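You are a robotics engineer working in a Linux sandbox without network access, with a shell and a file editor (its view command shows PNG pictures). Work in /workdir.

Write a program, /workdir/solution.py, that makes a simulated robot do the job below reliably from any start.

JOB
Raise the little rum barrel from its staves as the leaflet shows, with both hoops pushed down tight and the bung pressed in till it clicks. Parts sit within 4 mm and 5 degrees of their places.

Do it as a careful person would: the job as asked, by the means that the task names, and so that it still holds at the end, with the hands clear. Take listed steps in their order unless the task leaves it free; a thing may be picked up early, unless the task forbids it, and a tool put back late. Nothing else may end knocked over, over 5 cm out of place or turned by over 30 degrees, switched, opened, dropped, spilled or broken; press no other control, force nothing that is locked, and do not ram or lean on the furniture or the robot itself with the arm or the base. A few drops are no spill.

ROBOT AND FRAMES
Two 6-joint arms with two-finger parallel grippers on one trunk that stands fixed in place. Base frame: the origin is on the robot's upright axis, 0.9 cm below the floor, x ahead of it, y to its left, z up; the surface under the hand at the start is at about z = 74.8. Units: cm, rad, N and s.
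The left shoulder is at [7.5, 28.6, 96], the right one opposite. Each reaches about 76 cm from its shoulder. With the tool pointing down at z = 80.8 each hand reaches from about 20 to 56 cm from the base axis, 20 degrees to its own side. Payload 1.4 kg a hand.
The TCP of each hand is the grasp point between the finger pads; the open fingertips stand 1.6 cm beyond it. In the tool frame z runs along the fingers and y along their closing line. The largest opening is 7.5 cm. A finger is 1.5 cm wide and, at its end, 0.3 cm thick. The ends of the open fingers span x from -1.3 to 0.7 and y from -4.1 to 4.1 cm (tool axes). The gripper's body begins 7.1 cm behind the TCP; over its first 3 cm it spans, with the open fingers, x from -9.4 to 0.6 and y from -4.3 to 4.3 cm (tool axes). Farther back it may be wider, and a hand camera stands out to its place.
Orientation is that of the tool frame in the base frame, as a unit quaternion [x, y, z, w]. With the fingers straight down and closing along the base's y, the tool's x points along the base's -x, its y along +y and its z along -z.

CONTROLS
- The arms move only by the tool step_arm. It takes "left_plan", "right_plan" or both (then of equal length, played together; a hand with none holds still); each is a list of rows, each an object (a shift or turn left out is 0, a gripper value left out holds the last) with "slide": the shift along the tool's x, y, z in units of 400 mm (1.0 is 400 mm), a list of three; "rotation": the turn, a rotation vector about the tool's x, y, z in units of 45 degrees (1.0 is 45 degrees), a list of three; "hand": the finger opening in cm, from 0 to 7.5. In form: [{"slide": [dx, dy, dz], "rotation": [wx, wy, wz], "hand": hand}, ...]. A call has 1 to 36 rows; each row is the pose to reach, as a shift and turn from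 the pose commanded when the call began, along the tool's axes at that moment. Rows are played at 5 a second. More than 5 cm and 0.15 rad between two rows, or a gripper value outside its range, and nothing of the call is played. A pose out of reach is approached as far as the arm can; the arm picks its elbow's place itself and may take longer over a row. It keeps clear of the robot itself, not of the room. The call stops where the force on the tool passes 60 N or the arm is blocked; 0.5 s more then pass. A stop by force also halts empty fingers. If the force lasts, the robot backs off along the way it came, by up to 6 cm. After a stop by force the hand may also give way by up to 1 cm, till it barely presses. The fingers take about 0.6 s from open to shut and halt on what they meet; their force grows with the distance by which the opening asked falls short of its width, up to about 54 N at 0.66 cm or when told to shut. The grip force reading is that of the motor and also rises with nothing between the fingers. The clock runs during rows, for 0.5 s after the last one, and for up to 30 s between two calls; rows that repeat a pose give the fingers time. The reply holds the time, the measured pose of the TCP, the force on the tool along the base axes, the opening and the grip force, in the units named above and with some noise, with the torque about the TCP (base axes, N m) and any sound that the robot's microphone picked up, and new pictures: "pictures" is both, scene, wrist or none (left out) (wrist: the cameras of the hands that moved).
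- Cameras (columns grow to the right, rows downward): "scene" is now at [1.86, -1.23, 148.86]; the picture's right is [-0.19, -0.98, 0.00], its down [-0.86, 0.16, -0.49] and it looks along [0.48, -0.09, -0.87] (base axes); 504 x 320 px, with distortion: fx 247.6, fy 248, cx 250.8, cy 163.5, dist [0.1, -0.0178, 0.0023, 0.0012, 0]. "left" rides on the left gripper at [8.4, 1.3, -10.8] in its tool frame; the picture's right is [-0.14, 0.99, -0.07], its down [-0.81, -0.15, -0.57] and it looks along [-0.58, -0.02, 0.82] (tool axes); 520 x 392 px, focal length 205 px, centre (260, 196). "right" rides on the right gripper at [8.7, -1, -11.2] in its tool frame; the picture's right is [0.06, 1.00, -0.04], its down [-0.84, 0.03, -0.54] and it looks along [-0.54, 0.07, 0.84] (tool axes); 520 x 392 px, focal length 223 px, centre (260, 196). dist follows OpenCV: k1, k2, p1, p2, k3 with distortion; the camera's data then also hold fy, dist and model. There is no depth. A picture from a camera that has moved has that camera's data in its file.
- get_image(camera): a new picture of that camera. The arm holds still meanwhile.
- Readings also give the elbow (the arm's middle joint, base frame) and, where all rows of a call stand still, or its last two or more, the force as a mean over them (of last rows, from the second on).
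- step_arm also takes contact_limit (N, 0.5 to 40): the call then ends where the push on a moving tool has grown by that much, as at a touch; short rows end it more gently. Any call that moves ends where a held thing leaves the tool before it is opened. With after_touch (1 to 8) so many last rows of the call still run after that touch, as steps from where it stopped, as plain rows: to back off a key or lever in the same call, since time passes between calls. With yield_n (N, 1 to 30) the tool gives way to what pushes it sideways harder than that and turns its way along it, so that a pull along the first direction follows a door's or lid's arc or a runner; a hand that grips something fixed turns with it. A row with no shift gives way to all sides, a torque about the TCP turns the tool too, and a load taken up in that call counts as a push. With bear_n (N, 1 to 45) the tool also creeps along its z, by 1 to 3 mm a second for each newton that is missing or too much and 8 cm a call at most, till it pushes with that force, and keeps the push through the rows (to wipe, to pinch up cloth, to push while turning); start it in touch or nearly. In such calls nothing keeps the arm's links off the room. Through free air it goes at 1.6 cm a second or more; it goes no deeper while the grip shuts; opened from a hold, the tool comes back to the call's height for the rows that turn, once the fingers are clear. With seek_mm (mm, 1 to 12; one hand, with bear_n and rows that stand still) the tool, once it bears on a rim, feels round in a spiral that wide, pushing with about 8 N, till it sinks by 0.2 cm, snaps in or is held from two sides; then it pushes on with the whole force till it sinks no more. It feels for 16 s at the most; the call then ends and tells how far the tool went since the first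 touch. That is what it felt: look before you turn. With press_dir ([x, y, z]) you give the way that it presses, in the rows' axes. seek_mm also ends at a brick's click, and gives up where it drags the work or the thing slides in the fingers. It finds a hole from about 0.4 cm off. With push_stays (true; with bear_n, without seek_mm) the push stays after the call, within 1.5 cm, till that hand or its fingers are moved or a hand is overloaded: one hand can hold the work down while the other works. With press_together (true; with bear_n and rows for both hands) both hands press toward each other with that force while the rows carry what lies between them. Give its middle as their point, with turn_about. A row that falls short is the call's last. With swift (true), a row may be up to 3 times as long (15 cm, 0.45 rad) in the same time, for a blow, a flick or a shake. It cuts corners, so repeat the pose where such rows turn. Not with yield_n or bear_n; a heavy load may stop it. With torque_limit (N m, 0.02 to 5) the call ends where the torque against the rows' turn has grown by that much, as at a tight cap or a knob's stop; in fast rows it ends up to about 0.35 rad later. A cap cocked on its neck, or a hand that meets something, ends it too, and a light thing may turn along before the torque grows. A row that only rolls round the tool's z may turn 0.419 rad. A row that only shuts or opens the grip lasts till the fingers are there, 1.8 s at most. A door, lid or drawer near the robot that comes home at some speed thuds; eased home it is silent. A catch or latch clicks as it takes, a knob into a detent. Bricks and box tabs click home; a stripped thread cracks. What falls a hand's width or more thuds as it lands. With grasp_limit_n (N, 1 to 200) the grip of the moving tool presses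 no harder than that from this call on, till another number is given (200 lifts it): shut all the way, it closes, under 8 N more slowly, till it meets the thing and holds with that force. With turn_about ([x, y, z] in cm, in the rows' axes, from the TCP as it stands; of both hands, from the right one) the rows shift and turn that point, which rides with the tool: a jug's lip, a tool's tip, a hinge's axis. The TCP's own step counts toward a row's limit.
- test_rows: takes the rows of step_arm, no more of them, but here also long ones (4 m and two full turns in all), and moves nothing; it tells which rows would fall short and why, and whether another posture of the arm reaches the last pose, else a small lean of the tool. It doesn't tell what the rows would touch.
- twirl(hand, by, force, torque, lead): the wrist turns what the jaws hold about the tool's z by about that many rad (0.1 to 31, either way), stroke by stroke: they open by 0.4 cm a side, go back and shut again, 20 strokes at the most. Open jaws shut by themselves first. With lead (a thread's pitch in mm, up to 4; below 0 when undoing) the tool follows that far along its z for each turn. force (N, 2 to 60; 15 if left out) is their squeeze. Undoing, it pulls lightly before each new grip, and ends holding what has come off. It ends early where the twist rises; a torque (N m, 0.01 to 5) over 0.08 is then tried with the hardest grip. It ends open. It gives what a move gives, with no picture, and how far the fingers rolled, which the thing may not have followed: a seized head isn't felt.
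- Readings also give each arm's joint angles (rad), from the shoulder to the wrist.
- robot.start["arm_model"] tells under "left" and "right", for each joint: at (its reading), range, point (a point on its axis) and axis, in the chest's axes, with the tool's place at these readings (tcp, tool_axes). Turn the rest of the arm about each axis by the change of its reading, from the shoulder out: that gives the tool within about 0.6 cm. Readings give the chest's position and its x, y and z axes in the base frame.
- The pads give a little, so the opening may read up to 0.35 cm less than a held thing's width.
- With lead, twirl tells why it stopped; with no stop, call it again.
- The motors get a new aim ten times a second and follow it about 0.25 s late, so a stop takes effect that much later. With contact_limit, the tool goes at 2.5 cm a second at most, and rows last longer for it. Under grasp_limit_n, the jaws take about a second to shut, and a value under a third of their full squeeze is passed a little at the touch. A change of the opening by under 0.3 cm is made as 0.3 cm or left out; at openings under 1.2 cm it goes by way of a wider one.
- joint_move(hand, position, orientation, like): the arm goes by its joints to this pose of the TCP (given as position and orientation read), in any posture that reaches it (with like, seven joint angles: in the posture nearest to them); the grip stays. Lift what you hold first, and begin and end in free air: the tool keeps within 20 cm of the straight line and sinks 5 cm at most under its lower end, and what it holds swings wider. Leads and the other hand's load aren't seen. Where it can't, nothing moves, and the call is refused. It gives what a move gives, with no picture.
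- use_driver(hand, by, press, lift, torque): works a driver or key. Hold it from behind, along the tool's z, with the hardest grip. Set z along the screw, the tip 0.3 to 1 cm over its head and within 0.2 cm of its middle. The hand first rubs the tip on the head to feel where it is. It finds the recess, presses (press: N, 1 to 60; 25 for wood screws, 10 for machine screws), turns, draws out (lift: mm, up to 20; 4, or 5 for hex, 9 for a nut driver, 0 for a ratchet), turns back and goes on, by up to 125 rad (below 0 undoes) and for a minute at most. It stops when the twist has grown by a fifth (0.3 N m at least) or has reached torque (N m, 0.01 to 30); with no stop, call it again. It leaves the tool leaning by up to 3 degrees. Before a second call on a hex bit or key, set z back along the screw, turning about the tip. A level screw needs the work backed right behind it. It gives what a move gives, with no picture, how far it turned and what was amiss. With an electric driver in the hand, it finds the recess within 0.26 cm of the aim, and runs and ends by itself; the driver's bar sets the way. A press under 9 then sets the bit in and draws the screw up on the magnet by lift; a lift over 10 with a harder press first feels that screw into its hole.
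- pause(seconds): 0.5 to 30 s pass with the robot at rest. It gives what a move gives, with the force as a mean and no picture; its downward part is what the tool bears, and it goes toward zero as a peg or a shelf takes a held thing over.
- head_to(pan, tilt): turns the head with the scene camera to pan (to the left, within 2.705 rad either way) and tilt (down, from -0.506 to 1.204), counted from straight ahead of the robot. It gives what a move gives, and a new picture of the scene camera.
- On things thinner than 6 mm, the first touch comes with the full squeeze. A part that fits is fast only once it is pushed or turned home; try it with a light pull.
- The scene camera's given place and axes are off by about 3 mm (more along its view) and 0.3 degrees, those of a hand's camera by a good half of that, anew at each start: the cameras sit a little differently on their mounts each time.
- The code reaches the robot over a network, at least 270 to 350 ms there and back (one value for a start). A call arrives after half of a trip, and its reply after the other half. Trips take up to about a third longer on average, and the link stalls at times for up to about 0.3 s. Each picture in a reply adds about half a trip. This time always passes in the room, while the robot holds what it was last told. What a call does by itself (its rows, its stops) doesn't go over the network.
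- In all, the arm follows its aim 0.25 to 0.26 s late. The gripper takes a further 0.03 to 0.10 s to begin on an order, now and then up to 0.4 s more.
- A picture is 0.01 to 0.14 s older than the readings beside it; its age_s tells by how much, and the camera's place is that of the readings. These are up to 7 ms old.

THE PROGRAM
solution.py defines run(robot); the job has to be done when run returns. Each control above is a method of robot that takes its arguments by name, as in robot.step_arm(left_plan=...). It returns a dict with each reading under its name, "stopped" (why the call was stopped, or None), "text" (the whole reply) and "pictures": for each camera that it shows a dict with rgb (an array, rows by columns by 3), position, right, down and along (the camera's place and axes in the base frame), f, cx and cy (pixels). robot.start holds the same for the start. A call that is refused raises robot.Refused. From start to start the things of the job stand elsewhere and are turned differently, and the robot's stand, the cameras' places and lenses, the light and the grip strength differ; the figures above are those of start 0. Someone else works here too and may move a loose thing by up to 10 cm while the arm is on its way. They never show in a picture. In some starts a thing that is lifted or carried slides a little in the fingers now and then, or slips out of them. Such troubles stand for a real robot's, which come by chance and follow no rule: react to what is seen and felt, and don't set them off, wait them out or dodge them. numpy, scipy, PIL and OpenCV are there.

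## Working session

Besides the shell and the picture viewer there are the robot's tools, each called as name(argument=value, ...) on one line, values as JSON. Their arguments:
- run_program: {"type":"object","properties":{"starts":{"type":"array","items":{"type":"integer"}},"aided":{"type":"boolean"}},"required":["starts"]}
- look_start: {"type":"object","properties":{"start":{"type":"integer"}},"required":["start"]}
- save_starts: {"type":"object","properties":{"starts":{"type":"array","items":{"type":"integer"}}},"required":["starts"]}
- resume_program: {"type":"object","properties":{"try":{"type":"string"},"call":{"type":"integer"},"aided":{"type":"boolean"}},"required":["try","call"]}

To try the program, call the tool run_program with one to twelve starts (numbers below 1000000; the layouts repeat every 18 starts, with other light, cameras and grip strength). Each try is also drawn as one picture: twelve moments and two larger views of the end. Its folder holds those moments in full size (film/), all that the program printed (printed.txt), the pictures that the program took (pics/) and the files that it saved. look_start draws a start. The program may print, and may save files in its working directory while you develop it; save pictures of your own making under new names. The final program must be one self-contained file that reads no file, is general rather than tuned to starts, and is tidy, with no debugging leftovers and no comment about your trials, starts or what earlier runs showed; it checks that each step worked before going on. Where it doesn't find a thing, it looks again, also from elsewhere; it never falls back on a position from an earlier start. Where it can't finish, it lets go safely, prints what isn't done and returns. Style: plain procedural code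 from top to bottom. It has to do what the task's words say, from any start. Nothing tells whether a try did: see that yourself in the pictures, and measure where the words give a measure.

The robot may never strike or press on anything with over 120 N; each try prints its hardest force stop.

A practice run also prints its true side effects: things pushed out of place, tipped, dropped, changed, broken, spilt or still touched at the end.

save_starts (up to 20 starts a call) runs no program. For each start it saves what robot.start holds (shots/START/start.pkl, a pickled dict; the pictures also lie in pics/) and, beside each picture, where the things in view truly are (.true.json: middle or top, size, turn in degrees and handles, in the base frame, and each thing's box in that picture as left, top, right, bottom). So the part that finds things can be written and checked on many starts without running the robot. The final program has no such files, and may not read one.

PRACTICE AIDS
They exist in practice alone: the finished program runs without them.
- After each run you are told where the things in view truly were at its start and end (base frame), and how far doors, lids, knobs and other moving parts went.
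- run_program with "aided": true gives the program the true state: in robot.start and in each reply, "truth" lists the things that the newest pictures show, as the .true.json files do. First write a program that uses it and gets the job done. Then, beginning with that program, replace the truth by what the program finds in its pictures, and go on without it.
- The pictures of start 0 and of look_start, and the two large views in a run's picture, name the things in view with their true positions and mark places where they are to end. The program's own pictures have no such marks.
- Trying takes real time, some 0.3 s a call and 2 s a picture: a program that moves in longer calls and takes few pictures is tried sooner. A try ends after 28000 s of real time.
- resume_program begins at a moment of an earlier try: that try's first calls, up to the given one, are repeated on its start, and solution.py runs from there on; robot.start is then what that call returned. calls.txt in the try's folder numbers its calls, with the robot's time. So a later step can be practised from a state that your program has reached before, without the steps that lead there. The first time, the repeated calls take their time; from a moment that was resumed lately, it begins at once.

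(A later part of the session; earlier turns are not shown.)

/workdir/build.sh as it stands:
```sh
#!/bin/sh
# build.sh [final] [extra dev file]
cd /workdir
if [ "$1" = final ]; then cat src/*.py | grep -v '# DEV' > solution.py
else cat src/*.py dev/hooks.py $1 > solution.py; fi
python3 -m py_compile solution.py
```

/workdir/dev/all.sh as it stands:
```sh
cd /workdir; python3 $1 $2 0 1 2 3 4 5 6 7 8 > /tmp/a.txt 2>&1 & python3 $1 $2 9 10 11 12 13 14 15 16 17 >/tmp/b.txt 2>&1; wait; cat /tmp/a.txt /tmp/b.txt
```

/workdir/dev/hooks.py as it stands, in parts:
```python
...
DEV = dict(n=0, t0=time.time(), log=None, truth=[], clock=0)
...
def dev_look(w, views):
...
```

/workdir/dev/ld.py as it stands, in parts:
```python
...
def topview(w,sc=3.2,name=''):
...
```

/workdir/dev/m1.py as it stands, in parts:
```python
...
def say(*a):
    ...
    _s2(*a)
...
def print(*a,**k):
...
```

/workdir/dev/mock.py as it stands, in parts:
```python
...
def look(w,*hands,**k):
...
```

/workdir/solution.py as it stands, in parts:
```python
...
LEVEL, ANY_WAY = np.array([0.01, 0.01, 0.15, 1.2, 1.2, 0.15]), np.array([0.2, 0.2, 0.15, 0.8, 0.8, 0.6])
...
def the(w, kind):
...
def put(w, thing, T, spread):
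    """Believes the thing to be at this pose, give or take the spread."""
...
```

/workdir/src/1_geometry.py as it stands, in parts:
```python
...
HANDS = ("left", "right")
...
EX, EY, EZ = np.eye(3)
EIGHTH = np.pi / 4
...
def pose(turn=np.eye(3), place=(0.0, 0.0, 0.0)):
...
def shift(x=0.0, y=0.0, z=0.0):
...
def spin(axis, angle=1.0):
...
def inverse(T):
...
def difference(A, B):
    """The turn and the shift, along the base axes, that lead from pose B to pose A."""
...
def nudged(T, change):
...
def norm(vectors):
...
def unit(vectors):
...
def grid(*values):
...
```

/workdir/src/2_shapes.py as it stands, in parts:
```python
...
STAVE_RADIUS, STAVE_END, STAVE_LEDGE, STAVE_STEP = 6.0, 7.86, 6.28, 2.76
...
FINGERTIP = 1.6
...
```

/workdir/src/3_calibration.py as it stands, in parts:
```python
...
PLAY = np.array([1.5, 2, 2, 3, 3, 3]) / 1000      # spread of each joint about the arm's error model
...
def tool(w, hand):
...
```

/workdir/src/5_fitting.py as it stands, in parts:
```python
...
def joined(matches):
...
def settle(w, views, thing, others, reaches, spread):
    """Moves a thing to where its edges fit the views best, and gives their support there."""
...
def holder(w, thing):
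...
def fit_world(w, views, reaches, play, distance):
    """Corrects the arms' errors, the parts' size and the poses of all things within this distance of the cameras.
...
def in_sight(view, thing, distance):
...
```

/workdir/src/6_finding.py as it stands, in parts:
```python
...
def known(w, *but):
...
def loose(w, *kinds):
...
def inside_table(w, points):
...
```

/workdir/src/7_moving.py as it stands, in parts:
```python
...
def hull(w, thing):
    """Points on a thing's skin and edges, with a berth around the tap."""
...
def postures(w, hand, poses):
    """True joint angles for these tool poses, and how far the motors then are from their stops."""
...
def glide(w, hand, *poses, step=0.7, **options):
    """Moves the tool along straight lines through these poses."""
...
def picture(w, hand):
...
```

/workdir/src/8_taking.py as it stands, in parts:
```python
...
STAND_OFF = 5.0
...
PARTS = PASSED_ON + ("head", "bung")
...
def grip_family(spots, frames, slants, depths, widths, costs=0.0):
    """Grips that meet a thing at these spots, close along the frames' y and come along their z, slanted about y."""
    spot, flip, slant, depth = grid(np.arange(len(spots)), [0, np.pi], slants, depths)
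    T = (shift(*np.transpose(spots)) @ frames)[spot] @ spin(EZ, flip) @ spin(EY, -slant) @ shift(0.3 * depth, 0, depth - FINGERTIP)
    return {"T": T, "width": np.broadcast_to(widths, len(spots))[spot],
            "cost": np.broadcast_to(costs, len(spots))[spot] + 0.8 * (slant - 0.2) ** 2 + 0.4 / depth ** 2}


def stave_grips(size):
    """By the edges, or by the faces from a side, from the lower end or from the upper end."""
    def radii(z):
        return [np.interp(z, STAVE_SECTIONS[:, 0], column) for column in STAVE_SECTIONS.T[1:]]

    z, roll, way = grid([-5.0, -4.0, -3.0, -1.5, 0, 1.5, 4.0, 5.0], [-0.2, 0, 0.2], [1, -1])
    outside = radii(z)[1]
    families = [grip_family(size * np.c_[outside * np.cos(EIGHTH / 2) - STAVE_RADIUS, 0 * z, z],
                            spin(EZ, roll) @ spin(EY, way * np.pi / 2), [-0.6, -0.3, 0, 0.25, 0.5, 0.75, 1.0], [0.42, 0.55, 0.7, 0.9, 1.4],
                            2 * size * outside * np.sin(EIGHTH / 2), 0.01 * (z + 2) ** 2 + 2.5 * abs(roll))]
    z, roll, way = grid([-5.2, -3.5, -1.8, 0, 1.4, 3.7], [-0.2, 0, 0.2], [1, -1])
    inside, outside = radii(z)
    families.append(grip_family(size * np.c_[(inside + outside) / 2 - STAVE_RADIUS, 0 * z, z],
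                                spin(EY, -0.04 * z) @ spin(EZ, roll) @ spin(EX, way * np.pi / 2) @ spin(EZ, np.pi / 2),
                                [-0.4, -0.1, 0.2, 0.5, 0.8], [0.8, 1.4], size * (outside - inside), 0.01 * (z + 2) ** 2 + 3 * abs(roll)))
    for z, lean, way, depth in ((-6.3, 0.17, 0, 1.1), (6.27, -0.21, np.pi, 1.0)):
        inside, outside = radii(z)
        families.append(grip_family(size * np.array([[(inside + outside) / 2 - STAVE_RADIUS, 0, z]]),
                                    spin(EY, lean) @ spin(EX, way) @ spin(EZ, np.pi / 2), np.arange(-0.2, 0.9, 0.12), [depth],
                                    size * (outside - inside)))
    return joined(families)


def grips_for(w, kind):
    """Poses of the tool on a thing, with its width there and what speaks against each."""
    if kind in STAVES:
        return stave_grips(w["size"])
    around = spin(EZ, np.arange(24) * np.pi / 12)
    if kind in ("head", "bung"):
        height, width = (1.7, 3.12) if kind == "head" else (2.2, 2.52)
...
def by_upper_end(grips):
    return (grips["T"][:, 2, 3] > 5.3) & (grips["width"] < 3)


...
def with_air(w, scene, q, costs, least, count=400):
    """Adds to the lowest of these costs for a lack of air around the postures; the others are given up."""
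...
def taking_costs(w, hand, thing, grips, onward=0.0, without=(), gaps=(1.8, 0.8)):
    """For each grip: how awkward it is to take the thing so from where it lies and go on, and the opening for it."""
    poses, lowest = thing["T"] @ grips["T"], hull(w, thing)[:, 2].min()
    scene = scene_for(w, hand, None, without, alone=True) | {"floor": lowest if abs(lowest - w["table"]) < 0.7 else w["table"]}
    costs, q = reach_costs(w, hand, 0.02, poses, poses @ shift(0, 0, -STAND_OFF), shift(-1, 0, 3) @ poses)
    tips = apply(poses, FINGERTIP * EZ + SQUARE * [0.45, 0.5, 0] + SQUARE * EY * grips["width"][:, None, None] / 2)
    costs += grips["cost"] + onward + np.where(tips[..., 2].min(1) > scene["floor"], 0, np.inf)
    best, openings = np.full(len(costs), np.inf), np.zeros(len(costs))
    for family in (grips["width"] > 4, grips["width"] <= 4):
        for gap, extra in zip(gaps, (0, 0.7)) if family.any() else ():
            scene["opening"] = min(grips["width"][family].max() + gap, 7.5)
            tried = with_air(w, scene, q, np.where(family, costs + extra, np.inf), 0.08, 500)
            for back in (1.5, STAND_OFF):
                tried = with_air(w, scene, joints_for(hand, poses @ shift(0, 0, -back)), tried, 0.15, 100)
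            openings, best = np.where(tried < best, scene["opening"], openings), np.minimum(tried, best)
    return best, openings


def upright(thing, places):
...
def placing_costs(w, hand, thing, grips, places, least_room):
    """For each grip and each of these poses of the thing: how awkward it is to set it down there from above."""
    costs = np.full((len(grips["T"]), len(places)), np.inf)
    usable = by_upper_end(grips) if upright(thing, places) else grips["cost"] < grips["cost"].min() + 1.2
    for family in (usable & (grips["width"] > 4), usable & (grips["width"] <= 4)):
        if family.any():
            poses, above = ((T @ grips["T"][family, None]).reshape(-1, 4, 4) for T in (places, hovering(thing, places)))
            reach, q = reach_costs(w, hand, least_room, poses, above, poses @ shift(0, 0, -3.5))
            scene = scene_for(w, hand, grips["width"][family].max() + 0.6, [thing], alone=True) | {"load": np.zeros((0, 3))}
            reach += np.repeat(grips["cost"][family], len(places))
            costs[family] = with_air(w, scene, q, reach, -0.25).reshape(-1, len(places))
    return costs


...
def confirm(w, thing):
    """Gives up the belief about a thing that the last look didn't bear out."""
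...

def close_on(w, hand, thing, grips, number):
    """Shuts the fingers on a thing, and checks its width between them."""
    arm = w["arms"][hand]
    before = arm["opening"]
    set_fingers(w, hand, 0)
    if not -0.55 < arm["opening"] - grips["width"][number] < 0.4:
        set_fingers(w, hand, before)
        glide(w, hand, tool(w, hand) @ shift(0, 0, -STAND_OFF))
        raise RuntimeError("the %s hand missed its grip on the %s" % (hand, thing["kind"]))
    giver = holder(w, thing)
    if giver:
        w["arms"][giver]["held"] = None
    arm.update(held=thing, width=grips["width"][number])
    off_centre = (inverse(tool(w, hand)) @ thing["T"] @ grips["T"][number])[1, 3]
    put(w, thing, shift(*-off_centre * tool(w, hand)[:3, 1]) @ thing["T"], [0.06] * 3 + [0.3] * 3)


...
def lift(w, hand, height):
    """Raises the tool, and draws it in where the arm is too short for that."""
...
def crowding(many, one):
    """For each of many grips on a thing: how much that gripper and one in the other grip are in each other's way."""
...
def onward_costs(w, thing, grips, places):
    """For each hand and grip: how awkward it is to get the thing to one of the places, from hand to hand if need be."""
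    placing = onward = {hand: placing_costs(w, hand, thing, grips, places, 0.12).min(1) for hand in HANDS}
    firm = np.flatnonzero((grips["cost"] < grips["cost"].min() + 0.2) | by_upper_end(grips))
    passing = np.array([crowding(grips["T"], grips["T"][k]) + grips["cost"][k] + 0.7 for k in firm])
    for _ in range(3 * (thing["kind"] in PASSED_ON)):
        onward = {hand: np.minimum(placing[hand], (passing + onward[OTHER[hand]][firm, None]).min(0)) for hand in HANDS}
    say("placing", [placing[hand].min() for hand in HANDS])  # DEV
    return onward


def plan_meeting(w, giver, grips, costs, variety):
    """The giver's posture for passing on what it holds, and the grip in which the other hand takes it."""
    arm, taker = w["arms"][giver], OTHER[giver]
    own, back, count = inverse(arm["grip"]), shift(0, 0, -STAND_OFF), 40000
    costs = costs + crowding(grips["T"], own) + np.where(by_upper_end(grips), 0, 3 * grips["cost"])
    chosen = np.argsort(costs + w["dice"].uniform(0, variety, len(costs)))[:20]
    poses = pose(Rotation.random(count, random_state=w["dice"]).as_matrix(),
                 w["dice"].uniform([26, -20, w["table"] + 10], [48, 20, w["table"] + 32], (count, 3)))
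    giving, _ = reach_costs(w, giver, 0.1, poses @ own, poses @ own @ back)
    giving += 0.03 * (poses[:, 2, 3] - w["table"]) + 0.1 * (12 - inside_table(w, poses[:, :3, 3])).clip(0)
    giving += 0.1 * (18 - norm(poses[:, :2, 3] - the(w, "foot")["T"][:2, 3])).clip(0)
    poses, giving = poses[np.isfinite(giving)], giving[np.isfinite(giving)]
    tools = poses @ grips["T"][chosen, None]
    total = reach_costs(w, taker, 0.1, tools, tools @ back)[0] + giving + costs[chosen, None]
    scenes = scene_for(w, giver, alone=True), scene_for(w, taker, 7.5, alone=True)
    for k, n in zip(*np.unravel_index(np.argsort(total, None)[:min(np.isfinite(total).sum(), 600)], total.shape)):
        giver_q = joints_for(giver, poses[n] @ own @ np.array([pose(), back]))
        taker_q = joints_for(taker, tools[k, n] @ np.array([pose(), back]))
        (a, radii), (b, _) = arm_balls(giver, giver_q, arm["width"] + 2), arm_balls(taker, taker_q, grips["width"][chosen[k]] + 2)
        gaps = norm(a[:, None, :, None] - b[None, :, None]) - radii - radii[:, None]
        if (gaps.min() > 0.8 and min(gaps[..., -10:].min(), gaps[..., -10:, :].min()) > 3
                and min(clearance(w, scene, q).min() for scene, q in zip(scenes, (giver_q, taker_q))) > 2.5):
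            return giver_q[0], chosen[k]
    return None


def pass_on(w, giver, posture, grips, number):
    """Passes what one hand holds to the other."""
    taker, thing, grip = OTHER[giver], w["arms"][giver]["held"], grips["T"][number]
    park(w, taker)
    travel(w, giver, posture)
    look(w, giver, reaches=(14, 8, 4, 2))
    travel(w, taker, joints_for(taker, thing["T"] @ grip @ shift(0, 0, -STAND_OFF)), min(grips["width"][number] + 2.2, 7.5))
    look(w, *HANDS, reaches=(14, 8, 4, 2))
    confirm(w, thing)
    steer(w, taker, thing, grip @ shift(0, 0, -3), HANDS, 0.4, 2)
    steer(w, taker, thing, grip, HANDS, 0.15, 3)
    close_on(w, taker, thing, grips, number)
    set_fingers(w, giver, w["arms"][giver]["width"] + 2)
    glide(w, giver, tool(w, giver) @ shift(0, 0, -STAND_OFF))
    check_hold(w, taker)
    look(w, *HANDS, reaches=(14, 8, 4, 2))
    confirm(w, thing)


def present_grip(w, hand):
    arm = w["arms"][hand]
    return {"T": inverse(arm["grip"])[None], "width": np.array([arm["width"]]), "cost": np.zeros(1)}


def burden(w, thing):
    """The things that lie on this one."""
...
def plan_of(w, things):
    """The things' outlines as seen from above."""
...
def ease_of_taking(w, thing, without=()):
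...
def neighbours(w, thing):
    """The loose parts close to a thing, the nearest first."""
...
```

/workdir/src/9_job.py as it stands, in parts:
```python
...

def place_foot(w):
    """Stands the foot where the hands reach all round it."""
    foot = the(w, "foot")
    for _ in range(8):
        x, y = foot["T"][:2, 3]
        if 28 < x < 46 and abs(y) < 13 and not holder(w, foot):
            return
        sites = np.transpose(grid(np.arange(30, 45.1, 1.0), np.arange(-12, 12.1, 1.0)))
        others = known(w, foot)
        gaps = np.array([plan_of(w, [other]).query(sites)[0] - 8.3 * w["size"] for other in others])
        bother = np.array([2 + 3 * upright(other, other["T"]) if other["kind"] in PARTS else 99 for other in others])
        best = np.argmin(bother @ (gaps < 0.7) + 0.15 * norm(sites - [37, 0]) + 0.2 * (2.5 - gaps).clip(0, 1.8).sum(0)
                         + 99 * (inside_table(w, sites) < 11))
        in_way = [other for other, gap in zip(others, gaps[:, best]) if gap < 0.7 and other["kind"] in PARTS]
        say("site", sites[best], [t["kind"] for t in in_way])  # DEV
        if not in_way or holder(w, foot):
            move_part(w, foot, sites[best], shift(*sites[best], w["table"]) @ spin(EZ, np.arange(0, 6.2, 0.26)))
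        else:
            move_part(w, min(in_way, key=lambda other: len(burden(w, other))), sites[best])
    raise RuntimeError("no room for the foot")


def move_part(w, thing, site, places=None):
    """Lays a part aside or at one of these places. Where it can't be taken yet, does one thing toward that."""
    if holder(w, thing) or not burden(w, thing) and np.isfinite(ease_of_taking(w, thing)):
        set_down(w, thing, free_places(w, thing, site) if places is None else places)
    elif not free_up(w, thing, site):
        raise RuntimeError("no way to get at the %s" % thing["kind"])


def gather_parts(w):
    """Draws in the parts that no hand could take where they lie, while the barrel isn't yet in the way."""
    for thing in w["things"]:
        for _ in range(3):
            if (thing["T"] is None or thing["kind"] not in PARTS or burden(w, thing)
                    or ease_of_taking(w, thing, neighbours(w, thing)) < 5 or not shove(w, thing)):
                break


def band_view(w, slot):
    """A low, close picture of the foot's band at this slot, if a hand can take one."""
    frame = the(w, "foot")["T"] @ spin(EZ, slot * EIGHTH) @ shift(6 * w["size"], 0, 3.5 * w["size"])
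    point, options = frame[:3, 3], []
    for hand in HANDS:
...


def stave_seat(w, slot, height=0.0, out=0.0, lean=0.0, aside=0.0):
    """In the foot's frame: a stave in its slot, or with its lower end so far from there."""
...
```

View /workdir/pics/m.png

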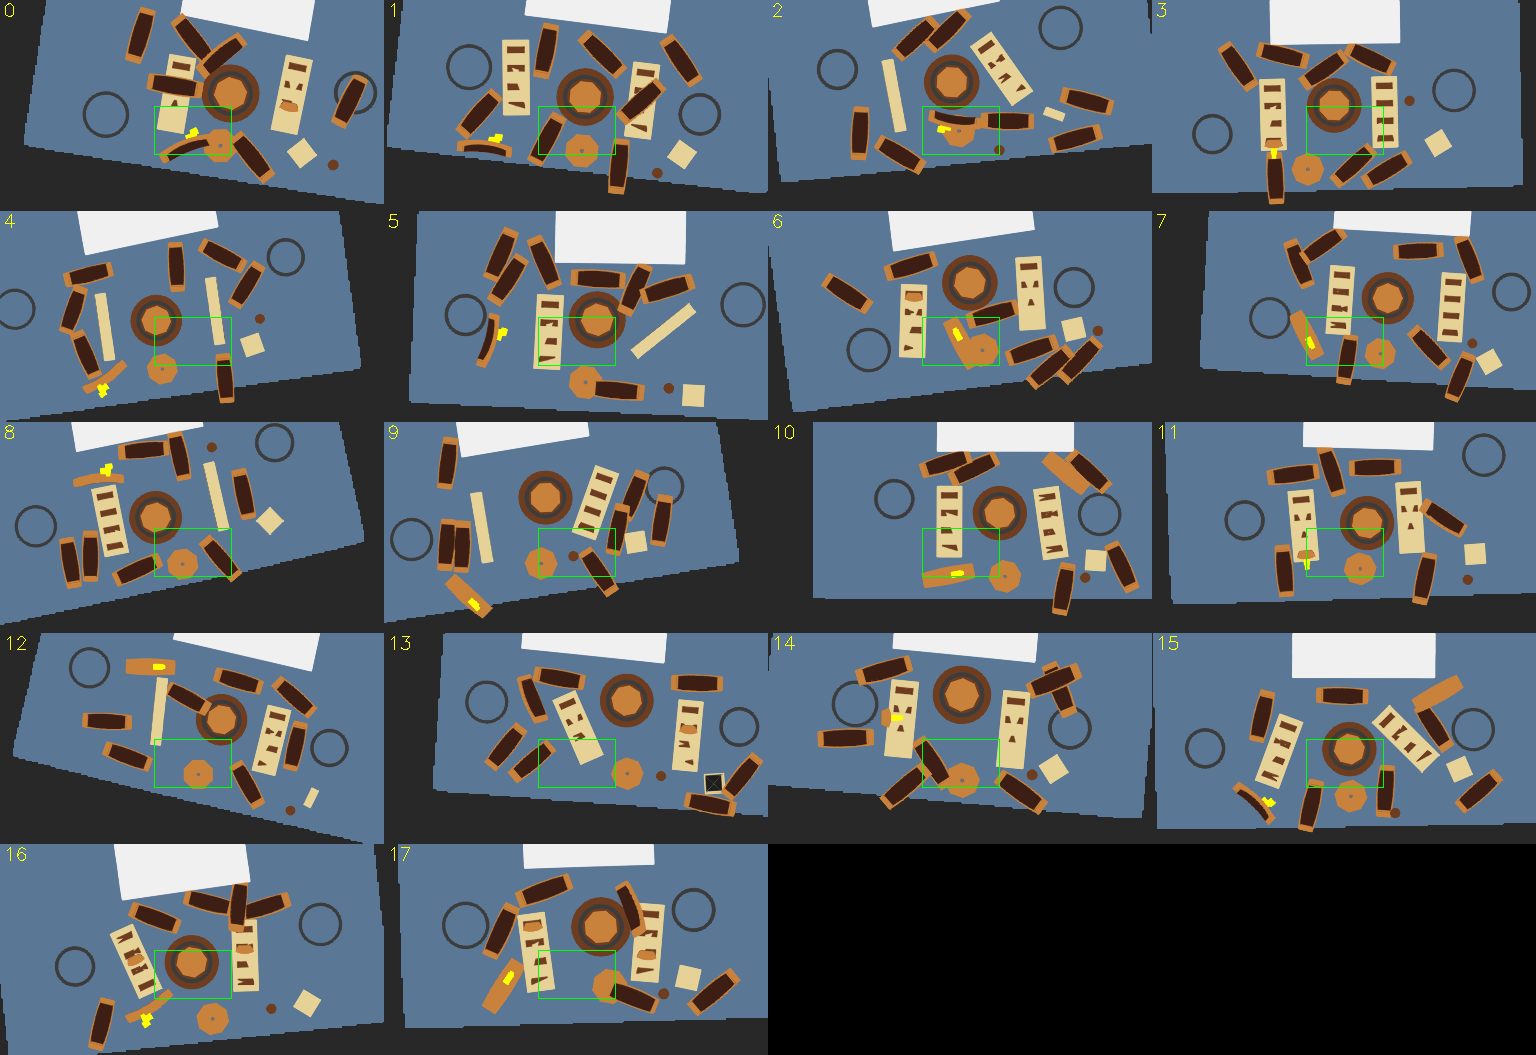

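```bash
cd /workdir
python3 - <<'E'
p='src/8_taking.py'; s=open(p).read()
s=s.replace('''    return {"T": T, "width": np.broadcast_to(widths, len(spots))[spot],
            "cost": np.broadcast_to(costs, len(spots))[spot] + 0.8 * (slant - 0.2) ** 2 + 0.4 / depth ** 2}
''','''    return {"T": T, "held": T, "slide": 0 * depth, "width": np.broadcast_to(widths, len(spots))[spot], "span": np.max(widths) + 0 * depth,
            "cost": np.broadcast_to(costs, len(spots))[spot] + 0.8 * (slant - 0.2) ** 2 + 0.4 / depth ** 2}


def scoop_family(rims, tilts, width, span):
    """Grips that slide one finger under a raised rim, which tilts up as they shut. The rims' y points down, their z inward."""
    rim, flip, slant, tilt, drop = grid(np.arange(len(rims)), [0, np.pi], [-0.1, 0.25, 0.6], tilts, [0.45, 0.6, 0.8, 1.0])
    fingers = spin(EZ, flip) @ spin(EY, -slant) @ shift(0, 0, -FINGERTIP)
    return {"T": rims[rim] @ shift(0, drop, -0.3) @ spin(EX, -tilt) @ shift(0, -span / 2 - 0.4) @ fingers,
            "held": rims[rim] @ shift(0, -width / 2, np.minimum(drop / np.sin(tilt), 2.0)) @ fingers,
            "slide": np.minimum(0.6 + drop / np.tan(tilt), 2.3), "width": width + 0 * drop, "span": span + 0 * drop,
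            "cost": 1 + 2 * (slant - 0.1) ** 2 + 2 * (np.sin(tilt) / drop) ** 2 + 0.3 / drop ** 2}
''')
s=s.replace('''    """By the edges, or by the faces from a side, from the lower end or from the upper end."""''','''    """By the edges, or by the faces from a side or from an end."""''')
s=s.replace('''                                    size * (outside - inside)))
    return joined(families)''','''                                    size * (outside - inside)))
        rim = shift(-0.5 * size, 0, np.sign(z) * size * STAVE_END) @ spin(EY, lean) @ spin(EX, way) @ spin(EZ, -np.pi / 2)
        families.append(scoop_family(rim[None], [0.2, 0.35, 0.5], size * 1.4, 6.6))
    z, way = grid([-6.5, -5.5, -4.5, -3, 4, 5, 6], [1, -1])
    rims = shift(*size * np.array([radii(z)[1] * np.cos(EIGHTH / 2) - STAVE_RADIUS, way * radii(z)[1] * np.sin(EIGHTH / 2), z]))
    families.append(scoop_family(rims @ spin(EX, way * np.pi / 2) @ spin(EZ, -np.pi / 2), [0.4, 0.55, 0.7, 0.85], size * 1.3, 5.2))
    z, way = grid([-2, 0, 2], [1, -1])
    rims = shift(*size * np.array([radii(z)[0] - STAVE_RADIUS, 2.35 * way, z]))
    families.append(scoop_family(rims @ spin(EX, way * np.pi / 2) @ spin(EZ, np.pi / 2), [0.35, 0.5], size * 1.3, 5.2))
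    return joined(families)''')
s=s.replace('''    return (grips["T"][:, 2, 3] > 5.3) & (grips["width"] < 3)''','''    return (grips["held"][:, 2, 3] > 5.3) & (grips["held"][:, 2, 2] < -0.5) & (grips["width"] < 3)''')
s=s.replace('''SQUARE * EY * grips["width"][:, None, None] / 2)''','''SQUARE * EY * np.where(grips["slide"], grips["span"], grips["width"])[:, None, None] / 2)''')
s=s.replace('''    for family in (grips["width"] > 4, grips["width"] <= 4):
        for gap, extra in zip(gaps, (0, 0.7)) if family.any() else ():
            scene["opening"] = min(grips["width"][family].max() + gap, 7.5)
            tried = with_air(w, scene, q, np.where(family, costs + extra, np.inf), 0.08, 500)''','''    for span in np.unique(grips["span"]):
        for gap, extra in zip(gaps, (np.where(grips["slide"], np.inf, 0), 0.7)):
            scene["opening"] = min(span + gap, 7.5)
            tried = with_air(w, scene, q, np.where(grips["span"] == span, costs + extra, np.inf), 0.08, 500)''')
s=s.replace("poses @ shift(0, 0, -STAND_OFF), shift(-1, 0, 3) @ poses)","poses @ shift(0, 0, -STAND_OFF), shift(-1, 0, 3) @ poses,\n                           poses @ shift(0, 0, grips[\"slide\"]))")
s=s.replace('''((T @ grips["T"][family, None])''','''((T @ grips["held"][family, None])''')
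s=s.replace('''    off_centre = (inverse(tool(w, hand)) @ thing["T"] @ grips["T"][number])[1, 3]
    put(w, thing, shift(*-off_centre * tool(w, hand)[:3, 1]) @ thing["T"], [0.06] * 3 + [0.3] * 3)''','''    if grips["slide"][number]:
        put(w, thing, tool(w, hand) @ inverse(grips["held"][number]), [0.15] * 3 + [0.6] * 3)
    else:
        off_centre = (inverse(tool(w, hand)) @ thing["T"] @ grips["T"][number])[1, 3]
        put(w, thing, shift(*-off_centre * tool(w, hand)[:3, 1]) @ thing["T"], [0.06] * 3 + [0.3] * 3)''')
s=s.replace('''    close_on(w, hand, thing, grips, number)
    lift(w, hand, 5)
    look(w, hand, reaches=(14, 8, 4, 2))
    confirm(w, thing)
''','''    if grips["slide"][number]:
        start = thing["T"] @ grips["T"][number]
        glide(w, hand, shift(*grips["slide"][number] * unit(start[:3, 2] * [1, 1, 0])) @ start, step=0.4)
    close_on(w, hand, thing, grips, number)
    lift(w, hand, 6)
    inspect(w, thing, hand)


def inspect(w, thing, *eyes):
    """Finds how a held thing sits in the hand, also where it has slid or turned in the fingers."""
    views = [picture(w, hand) for hand in eyes]
    others = [other for other in known(w, thing, the(w, "leaflet")) if any(in_sight(view, other, 42) for view in views)]
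    fingers, scatter, guesses = tool(w, holder(w, thing)), np.array([0.12, 0.2, 0.06, 0.5, 0.1, 0.5]), []
    while len(guesses) < 40 and max([share for share, _ in guesses], default=0) < 0.85 - 0.005 * len(guesses):
        moved = nudged(pose(), w["dice"].normal(0, scatter) * min(len(guesses) / 10, 1.5))
        guess = {"kind": thing["kind"], "T": fingers @ moved @ inverse(fingers) @ thing["T"]}
        guesses.append((settle(w, views, guess, others, (14, 8, 4, 2), ANY_WAY / 2), guess["T"]))
    share, T = max(guesses, key=lambda guess: guess[0])
    say("  inspect", len(guesses), guesses[0][0], share, difference(inverse(fingers) @ T @ inverse(thing["T"]) @ fingers, pose()))  # DEV
    put(w, thing, T if share > 0.5 else thing["T"], [0.04] * 3 + [0.3] * 3)
    fit_world(w, views, (6, 4, 2), PLAY / 4, 42)
    dev_look(w, views)  # DEV
    return views
''')
s=s.replace('''    look(w, giver, reaches=(14, 8, 4, 2))
''','''    inspect(w, thing, giver)
''').replace('''    look(w, *HANDS, reaches=(14, 8, 4, 2))
''','''    inspect(w, thing, *HANDS)
''')
s=s.replace('''| by_upper_end(grips))''','''| by_upper_end(grips) & (grips["slide"] == 0))''')
s=s.replace('crowding(grips["T"], grips["T"][k])','crowding(grips["held"], grips["T"][k])')
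s=s.replace('''np.where(by_upper_end(grips), 0, 3 * grips["cost"])''','''np.where(by_upper_end(grips), 0, 3 * grips["cost"]) + np.where(grips["slide"], np.inf, 0)''')
s=s.replace('''return {"T": inverse(arm["grip"])[None]''','''return {"held": inverse(arm["grip"])[None]''')
open(p,'w').write(s)
p='src/9_job.py'; s=open(p).read()
i=s.index('def place_foot'); j=s.index('def move_part')
s=s[:i]+'''def site_costs(w, sites):
    """For each of these sites of the foot: how awkward its farthest slot is for the hands."""
    grips = grips_for(w, "oak stave")
    tools = stave_seat(w, np.arange(0, 8, 0.5), 4.5, 1.5)[:, None] @ grips["T"][by_upper_end(grips) & (grips["slide"] == 0)]
    tools = shift(*np.transpose(sites), w["table"])[:, None, None] @ tools
    return 1.2 / np.max([postures(w, hand, tools)[1] for hand in HANDS], (0, 3)).min(1).clip(0.01)


def place_foot(w):
    """Stands the foot where the hands reach all round it, with nothing lying on it."""
    foot, sites = the(w, "foot"), np.transpose(grid(np.arange(30, 50.1, 1.0), np.arange(-16, 16.1, 1.0)))
    awkward = site_costs(w, sites) + 0.1 * norm(sites - [38, 0]) + 99 * (inside_table(w, sites) < 10)
    for _ in range(10):
        others, here = known(w, foot), foot["T"][:2, 3]
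        gaps = np.array([plan_of(w, [other]).query(np.r_[[here], sites])[0] - 8.3 * w["size"] for other in others])
        gaps[:, 0] += [2.5 if hull(w, other)[:, 2].max() < w["table"] + 3.5 or other["kind"] not in PARTS else 1 for other in others]
        bother = np.array([1.5 + 3 * upright(other, other["T"]) if other["kind"] in PARTS else 99 for other in others])
        stay = np.inf if holder(w, foot) else site_costs(w, [here])[0] + 0.1 * norm(here - [38, 0]) - 1.5
        best = np.argmin(np.r_[stay, awkward + bother @ (gaps[:, 1:] < 0.7) + 0.2 * (2.5 - gaps[:, 1:]).clip(0, 1.8).sum(0)])
        site = np.r_[[here], sites][best]
        in_way = [other for other, gap in zip(others, gaps[:, [0, best]].min(1)) if gap < 0.7 and other["kind"] in PARTS]
        say("site", site, [t["kind"] for t in in_way])  # DEV
        if in_way and not holder(w, foot):
            move_part(w, min(in_way, key=lambda other: len(burden(w, other)) * 99 + min(ease_of_taking(w, other), 50)), site)
        elif best:
            move_part(w, foot, site, shift(*site, w["table"]) @ spin(EZ, np.arange(0, 6.2, 0.26)))
        else:
            return
    raise RuntimeError("no room for the foot")


'''+s[j:]
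i=s.index('def gather_parts'); j=s.index('def band_view')
s=s[:i]+'''def gather_parts(w):
    """Brings nearer the parts that no hand could take with the barrel standing in the way."""
    for _ in range(8):
        foot = the(w, "foot")["T"]
        later = w | {"things": w["things"] + [{"kind": "oak stave", "T": foot @ stave_seat(w, slot, out=0.5)} for slot in range(8)]}
        hard = [thing for thing in loose(w, *PARTS) if ease_of_taking(later, thing, neighbours(w, thing)) > 9]
        if not hard:
            return
        move_part(w, min(hard, key=lambda thing: len(burden(w, thing)) * 99 + min(ease_of_taking(w, thing), 50)), foot[:2, 3])


'''+s[j:]
open(p,'w').write(s)
E
sh dev/all.sh dev/why2.py | grep -v '^$'
```

```text
0 foot [ 49. -12.] 
   oak stave [61. -9.  1.] up-1.0 yaw129: inf 6.7 1.3
1 foot [48. -3.] 
   oak stave [62.  9.  1.] up-1.0 yaw168: 4.3 4.3 3.2
2 foot [52.  3.] 
   head [37.  0.  0.] up-0.0 yaw-2: inf 1.5 1.5
   oak stave [69.  4.  1.] up-1.0 yaw-45: inf inf 3.1
3 foot [45.  3.] 
   oak stave [61. 19.  0.] up-1.0 yaw-103: 4.7 4.1 3.8
4 foot [44. 11.] 
5 foot [44. -6.] 
6 foot [56. -3.] 
7 foot [ 51. -14.] 
   oak stave [ 66. -23.   0.] up-1.0 yaw-87: 4.1 4.1 3.3
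   oak stave [68.  7.  0.] up-1.0 yaw-55: 6.4 3.2 3.2
8 foot [48. 12.] 
   oak stave [69. 15.  0.] up-1.0 yaw95: 4.4 4.2 3.3
   oak stave [68.  4.  0.] up-1.0 yaw12: inf inf 4.9
   bung [70. -6. -0.] up0.0 yaw112: inf inf 7.0
9 foot [55. 10.] 
   oak stave [39. 36.  1.] up-1.0 yaw-2: inf 3.6 1.9
10 foot [ 50. -12.] 
   oak stave [64. -4.  1.] up-1.0 yaw116: 5.9 5.9 3.6
11 foot [47. -7.] 
   oak stave [ 64. -10.   1.] up-1.0 yaw-88: 4.0 4.0 3.2
   oak stave [32. 19.  1.] up-1.0 yaw5: 4.5 1.7 1.7
   oak stave [63.  4.  1.] up-1.0 yaw17: 4.2 4.2 2.9
12 foot [51. -9.] 
   tap stave [68. 13.  2.] up1.0 yaw88: 4.6 4.6 3.9
13 foot [ 57. -16.] 
   oak stave [64.  5.  0.] up-1.0 yaw79: 4.9 4.1 3.1
14 foot [59. -0.] 
   oak stave [66. 24.  1.] up-1.0 yaw105: inf 2.8 2.8
15 foot [42. -2.] 
16 foot [41.  0.] 
17 foot [52. -8.] 
   head [ 34. -10.   0.] up0.0 yaw-123: inf 1.4 1.4
   oak stave [64. 10.  1.] up-1.0 yaw110: 4.4 3.5 3.0
   oak stave [ 58. -18.   3.] up-0.8 yaw-159: inf 1.2 1.0
```

```bash
cd /workdir && ./build.sh dev/r1.py; (sh dev/all.sh dev/m1.py q > /tmp/m1.txt 2>&1 &) ; sleep 1
```

```text
(no output)
```

resume_program(try="019_start15", call=516, aided=true)

```text
start 15: the program ran to its end; ended at 858 s after 13 calls; force stops 0; side effects: cask stave is still touched; picture: runs/021_start15/film.png
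truly, at the start (base frame, cm): barrel foot middle [41.9, -1.6, 77.1], turned -103.0 degrees; tap stave middle [26.6, 26.9, 76.1], turned 136.0 degrees; oak stave middle [58.6, 0.5, 75.7], turned 178.0 degrees; oak stave middle [24.4, 10.5, 75.7], turned 77.0 degrees; oak stave middle [52.4, 25.6, 75.7], turned 76.0 degrees; oak stave middle [48.6, -28.1, 75.7], turned -57.0 degrees; oak stave middle [28.5, -41.9, 75.7], turned 41.0 degrees; oak stave middle [28.8, -12.8, 75.7], turned -95.0 degrees; oak stave middle [59.1, -29.3, 76.5], turned -152.0 degrees; wide hoop middle [47.8, -40.3, 75.4], turned -76.0 degrees; small hoop middle [42.5, 43.4, 75.3], turned 172.0 degrees; barrel head middle [27.3, -2.0, 75.7], turned -84.0 degrees; barrel bung middle [21.9, -15.8, 75.9], turned -93.0 degrees; bung block middle [35.4, -35.9, 75.6], turned -67.0 degrees; stave block middle [41.5, 20.3, 76.1], turned -111.0 degrees; stave block middle [45.1, -19.2, 76.1], turned -45.0 degrees
truly, at the end (base frame, cm): barrel foot middle [41.9, -1.6, 77.1], turned -103.0 degrees; tap stave middle [34.9, 0.1, 84.6], turned -104.0 degrees; oak stave middle [58.5, 2.1, 81.6], turned 177.0 degrees; oak stave middle [24.4, 10.5, 75.7], turned 77.0 degrees; oak stave middle [44.6, -6.3, 84.7], turned 30.0 degrees; oak stave middle [48.6, -28.1, 75.7], turned -57.0 degrees; oak stave middle [40.5, -6.9, 84.7], turned -15.0 degrees; oak stave middle [47.3, -3.0, 84.7], turned 76.0 degrees; oak stave middle [37.2, -4.4, 84.7], turned -60.0 degrees; wide hoop middle [47.8, -40.3, 75.4], turned -76.0 degrees; small hoop middle [42.5, 43.4, 75.3], turned 172.0 degrees; barrel head middle [27.3, -2.0, 75.7], turned -84.0 degrees; barrel bung middle [21.9, -15.8, 75.9], turned -93.0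 degrees; leaflet middle [74.6, -6.2, 88.6], turned -91.0 degrees; stave block middle [45.1, -19.2, 76.1], turned -45.0 degrees; stave block middle [41.5, 20.3, 76.1], turned -111.0 degrees
```

```bash
cd /workdir && tail -42 runs/021_start15/log.txt | cut -c1-170 | grep -v '~~\|^    [a-z]'; sleep 300; cat /tmp/a.txt /tmp/b.txt
```

```text
517      . l [ 32.67  42.9  106.37] op 6.93 F [1 1 4] e [-3 -2  1  1 -4  1]
517 placing [0.67  inf]
517 take oak stave [58.47  0.57 75.  ] right costs [14.5 14.   9.8  8.6  inf 13.1] grip [-3.62  0.4  -7.15] [ 0.6  -0.25  0.76] 7.40
518      . r [ 56.67 -10.39  81.77] op 7.44 F [-9 -1  2] e [-3  0  0 -1  1 -3]
519     look r stav 93/23 oak  96/98
520      . r [57.28 -8.05 80.02] op 7.44 F [-6 -1  2] e [ 0 -3 -1 11  5 -4]
521     look r oak  94/98
521   steer right miss 0.17 [ 0.12  0.01 -0.12] [0.3  0.14 0.27]
522      . r [57.85 -6.6  78.8 ] op 7.44 F [-1  0  0] e [-2 -3  1  8  0 -3]
523     look r oak  94/98
523   steer right miss 0.16 [ 0.06 -0.02 -0.15] [0.18 0.02 0.29]
524      . r [57.98 -6.51 78.84] op 7.44 F [-6 -2  2] e [ 0 -6  6 -6  3 -3]
525     look r oak  94/98
525   steer right miss 0.17 [-0.09  0.11 -0.1 ] [-0.01 -0.23 -0.18]
526      . r [58.51 -4.78 78.71] op 7.44 F [-6 -1  0] e [-3 -8 13  2  7  0]
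527      . r [58.76 -4.24 79.85] op 1.38 F [0 0 2] e [ -2  -7 -12   3 -33  15]
528      . r [58.41 -4.33 84.89] op 1.32 F [ 3  1 -3] e [-1 13  5  7  0 -5]
529   inspect 1 0.92 0.92 [-0.1   0.    0.05  0.17 -0.04 -0.  ]
529     look r *oak  92/75
529 SNAP held real 27 s, clock 857, cpu 5, size 0.993
529 Traceback (most recent call last):
  File "solution.py", line 2046, in run
  File "solution.py", line 1974, in attempt
  File "solution.py", line 1930, in raise_stave
  File "solution.py", line 1666, in fetch
  File "solution.py", line 1448, in placing_costs
KeyError: 'T'

Traceback (most recent call last):
  File "/workdir/dev/m1.py", line 16, in <module>
    if not attempt(w,4,*step): OUT.append('FAILED'); break
           ~~~~~~~^^^^^^^^^^^
  File "/workdir/src/9_job.py", line 173, in attempt
    step(w, *details)
    ~~~~^^^^^^^^^^^^^
  File "/workdir/src/9_job.py", line 95, in gather_parts
    move_part(w, min(hard, key=lambda thing: len(burden(w, thing)) * 99 + min(ease_of_taking(w, thing), 50)), foot[:2, 3])
    ~~~~~~~~~^^^^^^^^^^^^^^^^^^^^^^^^^^^^^^^^^^^^^^^^^^^^^^^^^^^^^^^^^^^^^^^^^^^^^^^^^^^^^^^^^^^^^^^^^^^^^^^^^^^^^^^^^^^^^
  File "/workdir/src/9_job.py", line 83, in move_part
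    elif not free_up(w, thing, site):
             ~~~~~~~^^^^^^^^^^^^^^^^
  File "/workdir/src/8_taking.py", line 482, in free_up
    set_down(w, other, free_places(w, other, site))
    ~~~~~~~~^^^^^^^^^^^^^^^^^^^^^^^^^^^^^^^^^^^^^^^
  File "/workdir/src/8_taking.py", line 392, in set_down
    hand, number = fetch(w, [thing], places)
                   ~~~~~^^^^^^^^^^^^^^^^^^^^
  File "/workdir/src/8_taking.py", line 342, in fetch
    if not any(holder(w, thing) for thing in things) and not pick_up(w, things, grips, onward):
                                                             ~~~~~~~^^^^^^^^^^^^^^^^^^^^^^^^^^
  File "/workdir/src/8_taking.py", line 334, in pick_up
    take(w, *choice)
    ~~~~^^^^^^^^^^^^
  File "/workdir/src/8_taking.py", line 207, in take
    inspect(w, thing, hand)
    ~~~~~~~^^^^^^^^^^^^^^^^
  File "/workdir/src/8_taking.py", line 212, in inspect
    views = [picture(w, hand) for hand in eyes]
             ~~~~~~~^^^^^^^^^
  File "/workdir/src/7_moving.py", line 192, in picture
    reply = w["robot"].get_image(camera=hand)
            ^^^^^^^^^^^^^^^^^^^^
AttributeError: 'Mock' object has no attribute 'get_image'
Traceback (most recent call last):
  File "/workdir/dev/m1.py", line 16, in <module>
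    if not attempt(w,4,*step): OUT.append('FAILED'); break
           ~~~~~~~^^^^^^^^^^^
  File "/workdir/src/9_job.py", line 173, in attempt
    step(w, *details)
    ~~~~^^^^^^^^^^^^^
  File "/workdir/src/9_job.py", line 73, in place_foot
    move_part(w, foot, site, shift(*site, w["table"]) @ spin(EZ, np.arange(0, 6.2, 0.26)))
    ~~~~~~~~~^^^^^^^^^^^^^^^^^^^^^^^^^^^^^^^^^^^^^^^^^^^^^^^^^^^^^^^^^^^^^^^^^^^^^^^^^^^^^
  File "/workdir/src/9_job.py", line 82, in move_part
    set_down(w, thing, free_places(w, thing, site) if places is None else places)
    ~~~~~~~~^^^^^^^^^^^^^^^^^^^^^^^^^^^^^^^^^^^^^^^^^^^^^^^^^^^^^^^^^^^^^^^^^^^^^
  File "/workdir/src/8_taking.py", line 392, in set_down
    hand, number = fetch(w, [thing], places)
                   ~~~~~^^^^^^^^^^^^^^^^^^^^
  File "/workdir/src/8_taking.py", line 342, in fetch
    if not any(holder(w, thing) for thing in things) and not pick_up(w, things, grips, onward):
                                                             ~~~~~~~^^^^^^^^^^^^^^^^^^^^^^^^^^
  File "/workdir/src/8_taking.py", line 334, in pick_up
    take(w, *choice)
    ~~~~^^^^^^^^^^^^
  File "/workdir/src/8_taking.py", line 207, in take
    inspect(w, thing, hand)
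    ~~~~~~~^^^^^^^^^^^^^^^^
  File "/workdir/src/8_taking.py", line 212, in inspect
    views = [picture(w, hand) for hand in eyes]
             ~~~~~~~^^^^^^^^^
  File "/workdir/src/7_moving.py", line 192, in picture
    reply = w["robot"].get_image(camera=hand)
            ^^^^^^^^^^^^^^^^^^^^
AttributeError: 'Mock' object has no attribute 'get_image'
```

```bash
cd /workdir && sed -i 's/costs = np.full((len(grips\["T"\]), len(places))/costs = np.full((len(grips["held"]), len(places))/' src/8_taking.py && cat >> dev/mock.py <<'E'
def inspect(w,thing,*eyes): return look(w,*eyes)
sys.tracebacklimit=-1
sys.excepthook=lambda t,v,tb: print(t.__name__,v,[(f.name,f.lineno) for f in traceback.extract_tb(tb,99)][-4:])
E
sed -i '/^sys.tracebacklimit/d' dev/mock.py; ./build.sh dev/r1.py; (sh dev/all.sh dev/m1.py q > /tmp/m1.txt 2>&1 &) ; sleep 1
```

```text
(no output)
```

resume_program(try="019_start15", call=516, aided=true)

```text
start 15: the program ran to its end; ended at 1204 s after 222 calls; force stops 0; side effects: none; picture: runs/022_start15/film.png
truly, at the start (base frame, cm): barrel foot middle [41.9, -1.6, 77.1], turned -103.0 degrees; tap stave middle [26.6, 26.9, 76.1], turned 136.0 degrees; oak stave middle [58.6, 0.5, 75.7], turned 178.0 degrees; oak stave middle [24.4, 10.5, 75.7], turned 77.0 degrees; oak stave middle [52.4, 25.6, 75.7], turned 76.0 degrees; oak stave middle [48.6, -28.1, 75.7], turned -57.0 degrees; oak stave middle [28.5, -41.9, 75.7], turned 41.0 degrees; oak stave middle [28.8, -12.8, 75.7], turned -95.0 degrees; oak stave middle [59.1, -29.3, 76.5], turned -152.0 degrees; wide hoop middle [47.8, -40.3, 75.4], turned -76.0 degrees; small hoop middle [42.5, 43.4, 75.3], turned 172.0 degrees; barrel head middle [27.3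, -2.0, 75.7], turned -84.0 degrees; barrel bung middle [21.9, -15.8, 75.9], turned -93.0 degrees; bung block middle [35.4, -35.9, 75.6], turned -67.0 degrees; stave block middle [41.5, 20.3, 76.1], turned -111.0 degrees; stave block middle [45.1, -19.2, 76.1], turned -45.0 degrees
truly, at the end (base frame, cm): barrel foot middle [41.9, -1.6, 77.1], turned -103.0 degrees; tap stave middle [34.9, 0.1, 84.6], turned -104.0 degrees; oak stave middle [46.6, 1.4, 84.7], turned 123.0 degrees; oak stave middle [24.4, 10.5, 75.7], turned 77.0 degrees; oak stave middle [44.6, -6.3, 84.7], turned 30.0 degrees; oak stave middle [43.1, 3.8, 84.7], turned 168.0 degrees; oak stave middle [40.5, -6.9, 84.7], turned -15.0 degrees; oak stave middle [47.3, -3.0, 84.7], turned 76.0 degrees; oak stave middle [37.2, -4.4, 84.7], turned -60.0 degrees; wide hoop middle [47.8, -40.3, 75.4], turned -76.0 degrees; small hoop middle [42.5, 43.4, 75.3], turned 172.0 degrees; barrel head middle [27.3, -2.0, 75.7], turned -84.0 degrees; barrel bung middle [21.9, -15.8, 75.9], turned -93.0 degrees; bung block middle [35.4, -35.9, 75.6], turned -67.0 degrees; stave block middle [41.5, 20.3, 76.1], turned -111.0 degrees; stave block middle [45.1, -19.2, 76.1], turned -45.0 degrees
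Trouble: no free way for the right arm
Trouble: no free way for the right arm
Trouble: no free way for the right arm
```

```bash
cd /workdir && cat > dev/s.sh <<'E'
# s.sh run [pattern]: short story of a run
for d in /workdir/runs/$1*; do echo "== $d"; grep -E "${2:-seated|take|pass|TROU|stock|shove|set down|Error|inspect [0-9][0-9]}" $d/log.txt | cut -c1-${3:-150}; done
E
sh dev/s.sh 022; cat /tmp/a.txt /tmp/b.txt
```

```text
== /workdir/runs/022_start15
517 take oak stave [58.47  0.57 75.  ] right costs [14.5 14.   9.8  8.6  inf 13.1] grip [-3.62  0.4  -7.15] [ 0.6  -0.25  0.76] 7.40
529 pass right [0.54 0.42 1.64 0.47 0.6  1.41] [-1.02  0.6   6.52] [ 0.17 -0.6  -0.78]
599 seated [ 0.14  0.99  0.48  0.07  0.12 -0.05]
601 take oak stave [ 48.67 -28.05  75.02] right costs [14.5 12.4  inf 11.7] grip [-1.27  0.    5.17] [1. 0. 0.] 5.80
610 pass right [0.83 0.33 1.93 0.11 0.78 0.85] [-0.24 -0.11 -3.03] [-0.03  0.98 -0.2 ]
616   inspect 11 0.76 0.80 [ 0.02  0.01 -0.    0.04  0.01 -0.02]
633 pass left [-0.09  0.38  2.03  0.93  0.9   0.97] [-1.03  0.56  6.59] [ 0.18 -0.5  -0.85]
710 seated [ 0.12  0.78  0.26  0.06  0.08 -0.02]
712 take oak stave [24.24 10.47 75.13] right costs [16.1 12.4] grip [-1.29  0.    3.81] [1. 0. 0.] 5.80
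712 TROUBLE no free way for the right arm 8 ['attempt', 'raise_stave', 'fetch', 'pick_up', 'take', 'approach', 'travel', 'plan_route']
712 take oak stave [24.24 10.47 75.13] right costs [16.1 12.4] grip [-1.29  0.    3.81] [1. 0. 0.] 5.80
712 TROUBLE no free way for the right arm 8 ['attempt', 'raise_stave', 'fetch', 'pick_up', 'take', 'approach', 'travel', 'plan_route']
738 stock foot:88 leaf:0 stav:94 stav:95 head:96 tap :84 oak :64 oak :95 oak :73 oak :85 oak :65 oak :71 oak :87 bung:93 wide:72 smal:78 bung:92
738 take oak stave [24.27 10.46 75.11] right costs [16.1 12.4] grip [-1.29  0.    3.81] [1. 0. 0.] 5.80
738 TROUBLE no free way for the right arm 8 ['attempt', 'raise_stave', 'fetch', 'pick_up', 'take', 'approach', 'travel', 'plan_route']
0 87s 305 | p p set:oak 45,40 p set:oak 33,-47 | p | p | p | p | p | p p p p | p p | p p |
1 56s 251 | | p | p | p | p | p | p p p | p | p p p |
2 66s 280 p set:tap 55,-33 set:head42,46 set:foot37,4 | | p | p [no free way for the left arm fetch/pass_on/travel/plan_route] p p p | p | p | p | p | p p | p |
3 55s 197 | | | p | | p | p | p | p | p p |
4 67s 268 | p set:oak 47,-33 | p p | p | p | p | p p | p p | p p | p p |
9 54s 274 set:foot48,10 | | p p | p | p p | p p | p p | p p | p | p p |
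10 56s 223 set:foot45,-10 | | p | p | p p | p [no free way for the right arm fetch/pass_on/travel/plan_route] p p | p | p p | p |
11 85s 342 | p set:oak 42,46 p p set:oak 48,-45 | | p | p p p | p | p p | p p p p p [no hand can bring the oak stave to its place fetch] p p | p | p p p |
12 64s 263 set:head25,-47 p set:oak 44,43 set:foot38,0 | | p p | p | p | p | p | p | p p | p [no free way for the left arm travel/plan_route] |
13 68s 232 set:oak 39,38 set:foot37,10 | | p | p | p | p | p | p | p | p [no free way for the left arm travel/plan_route] |
```

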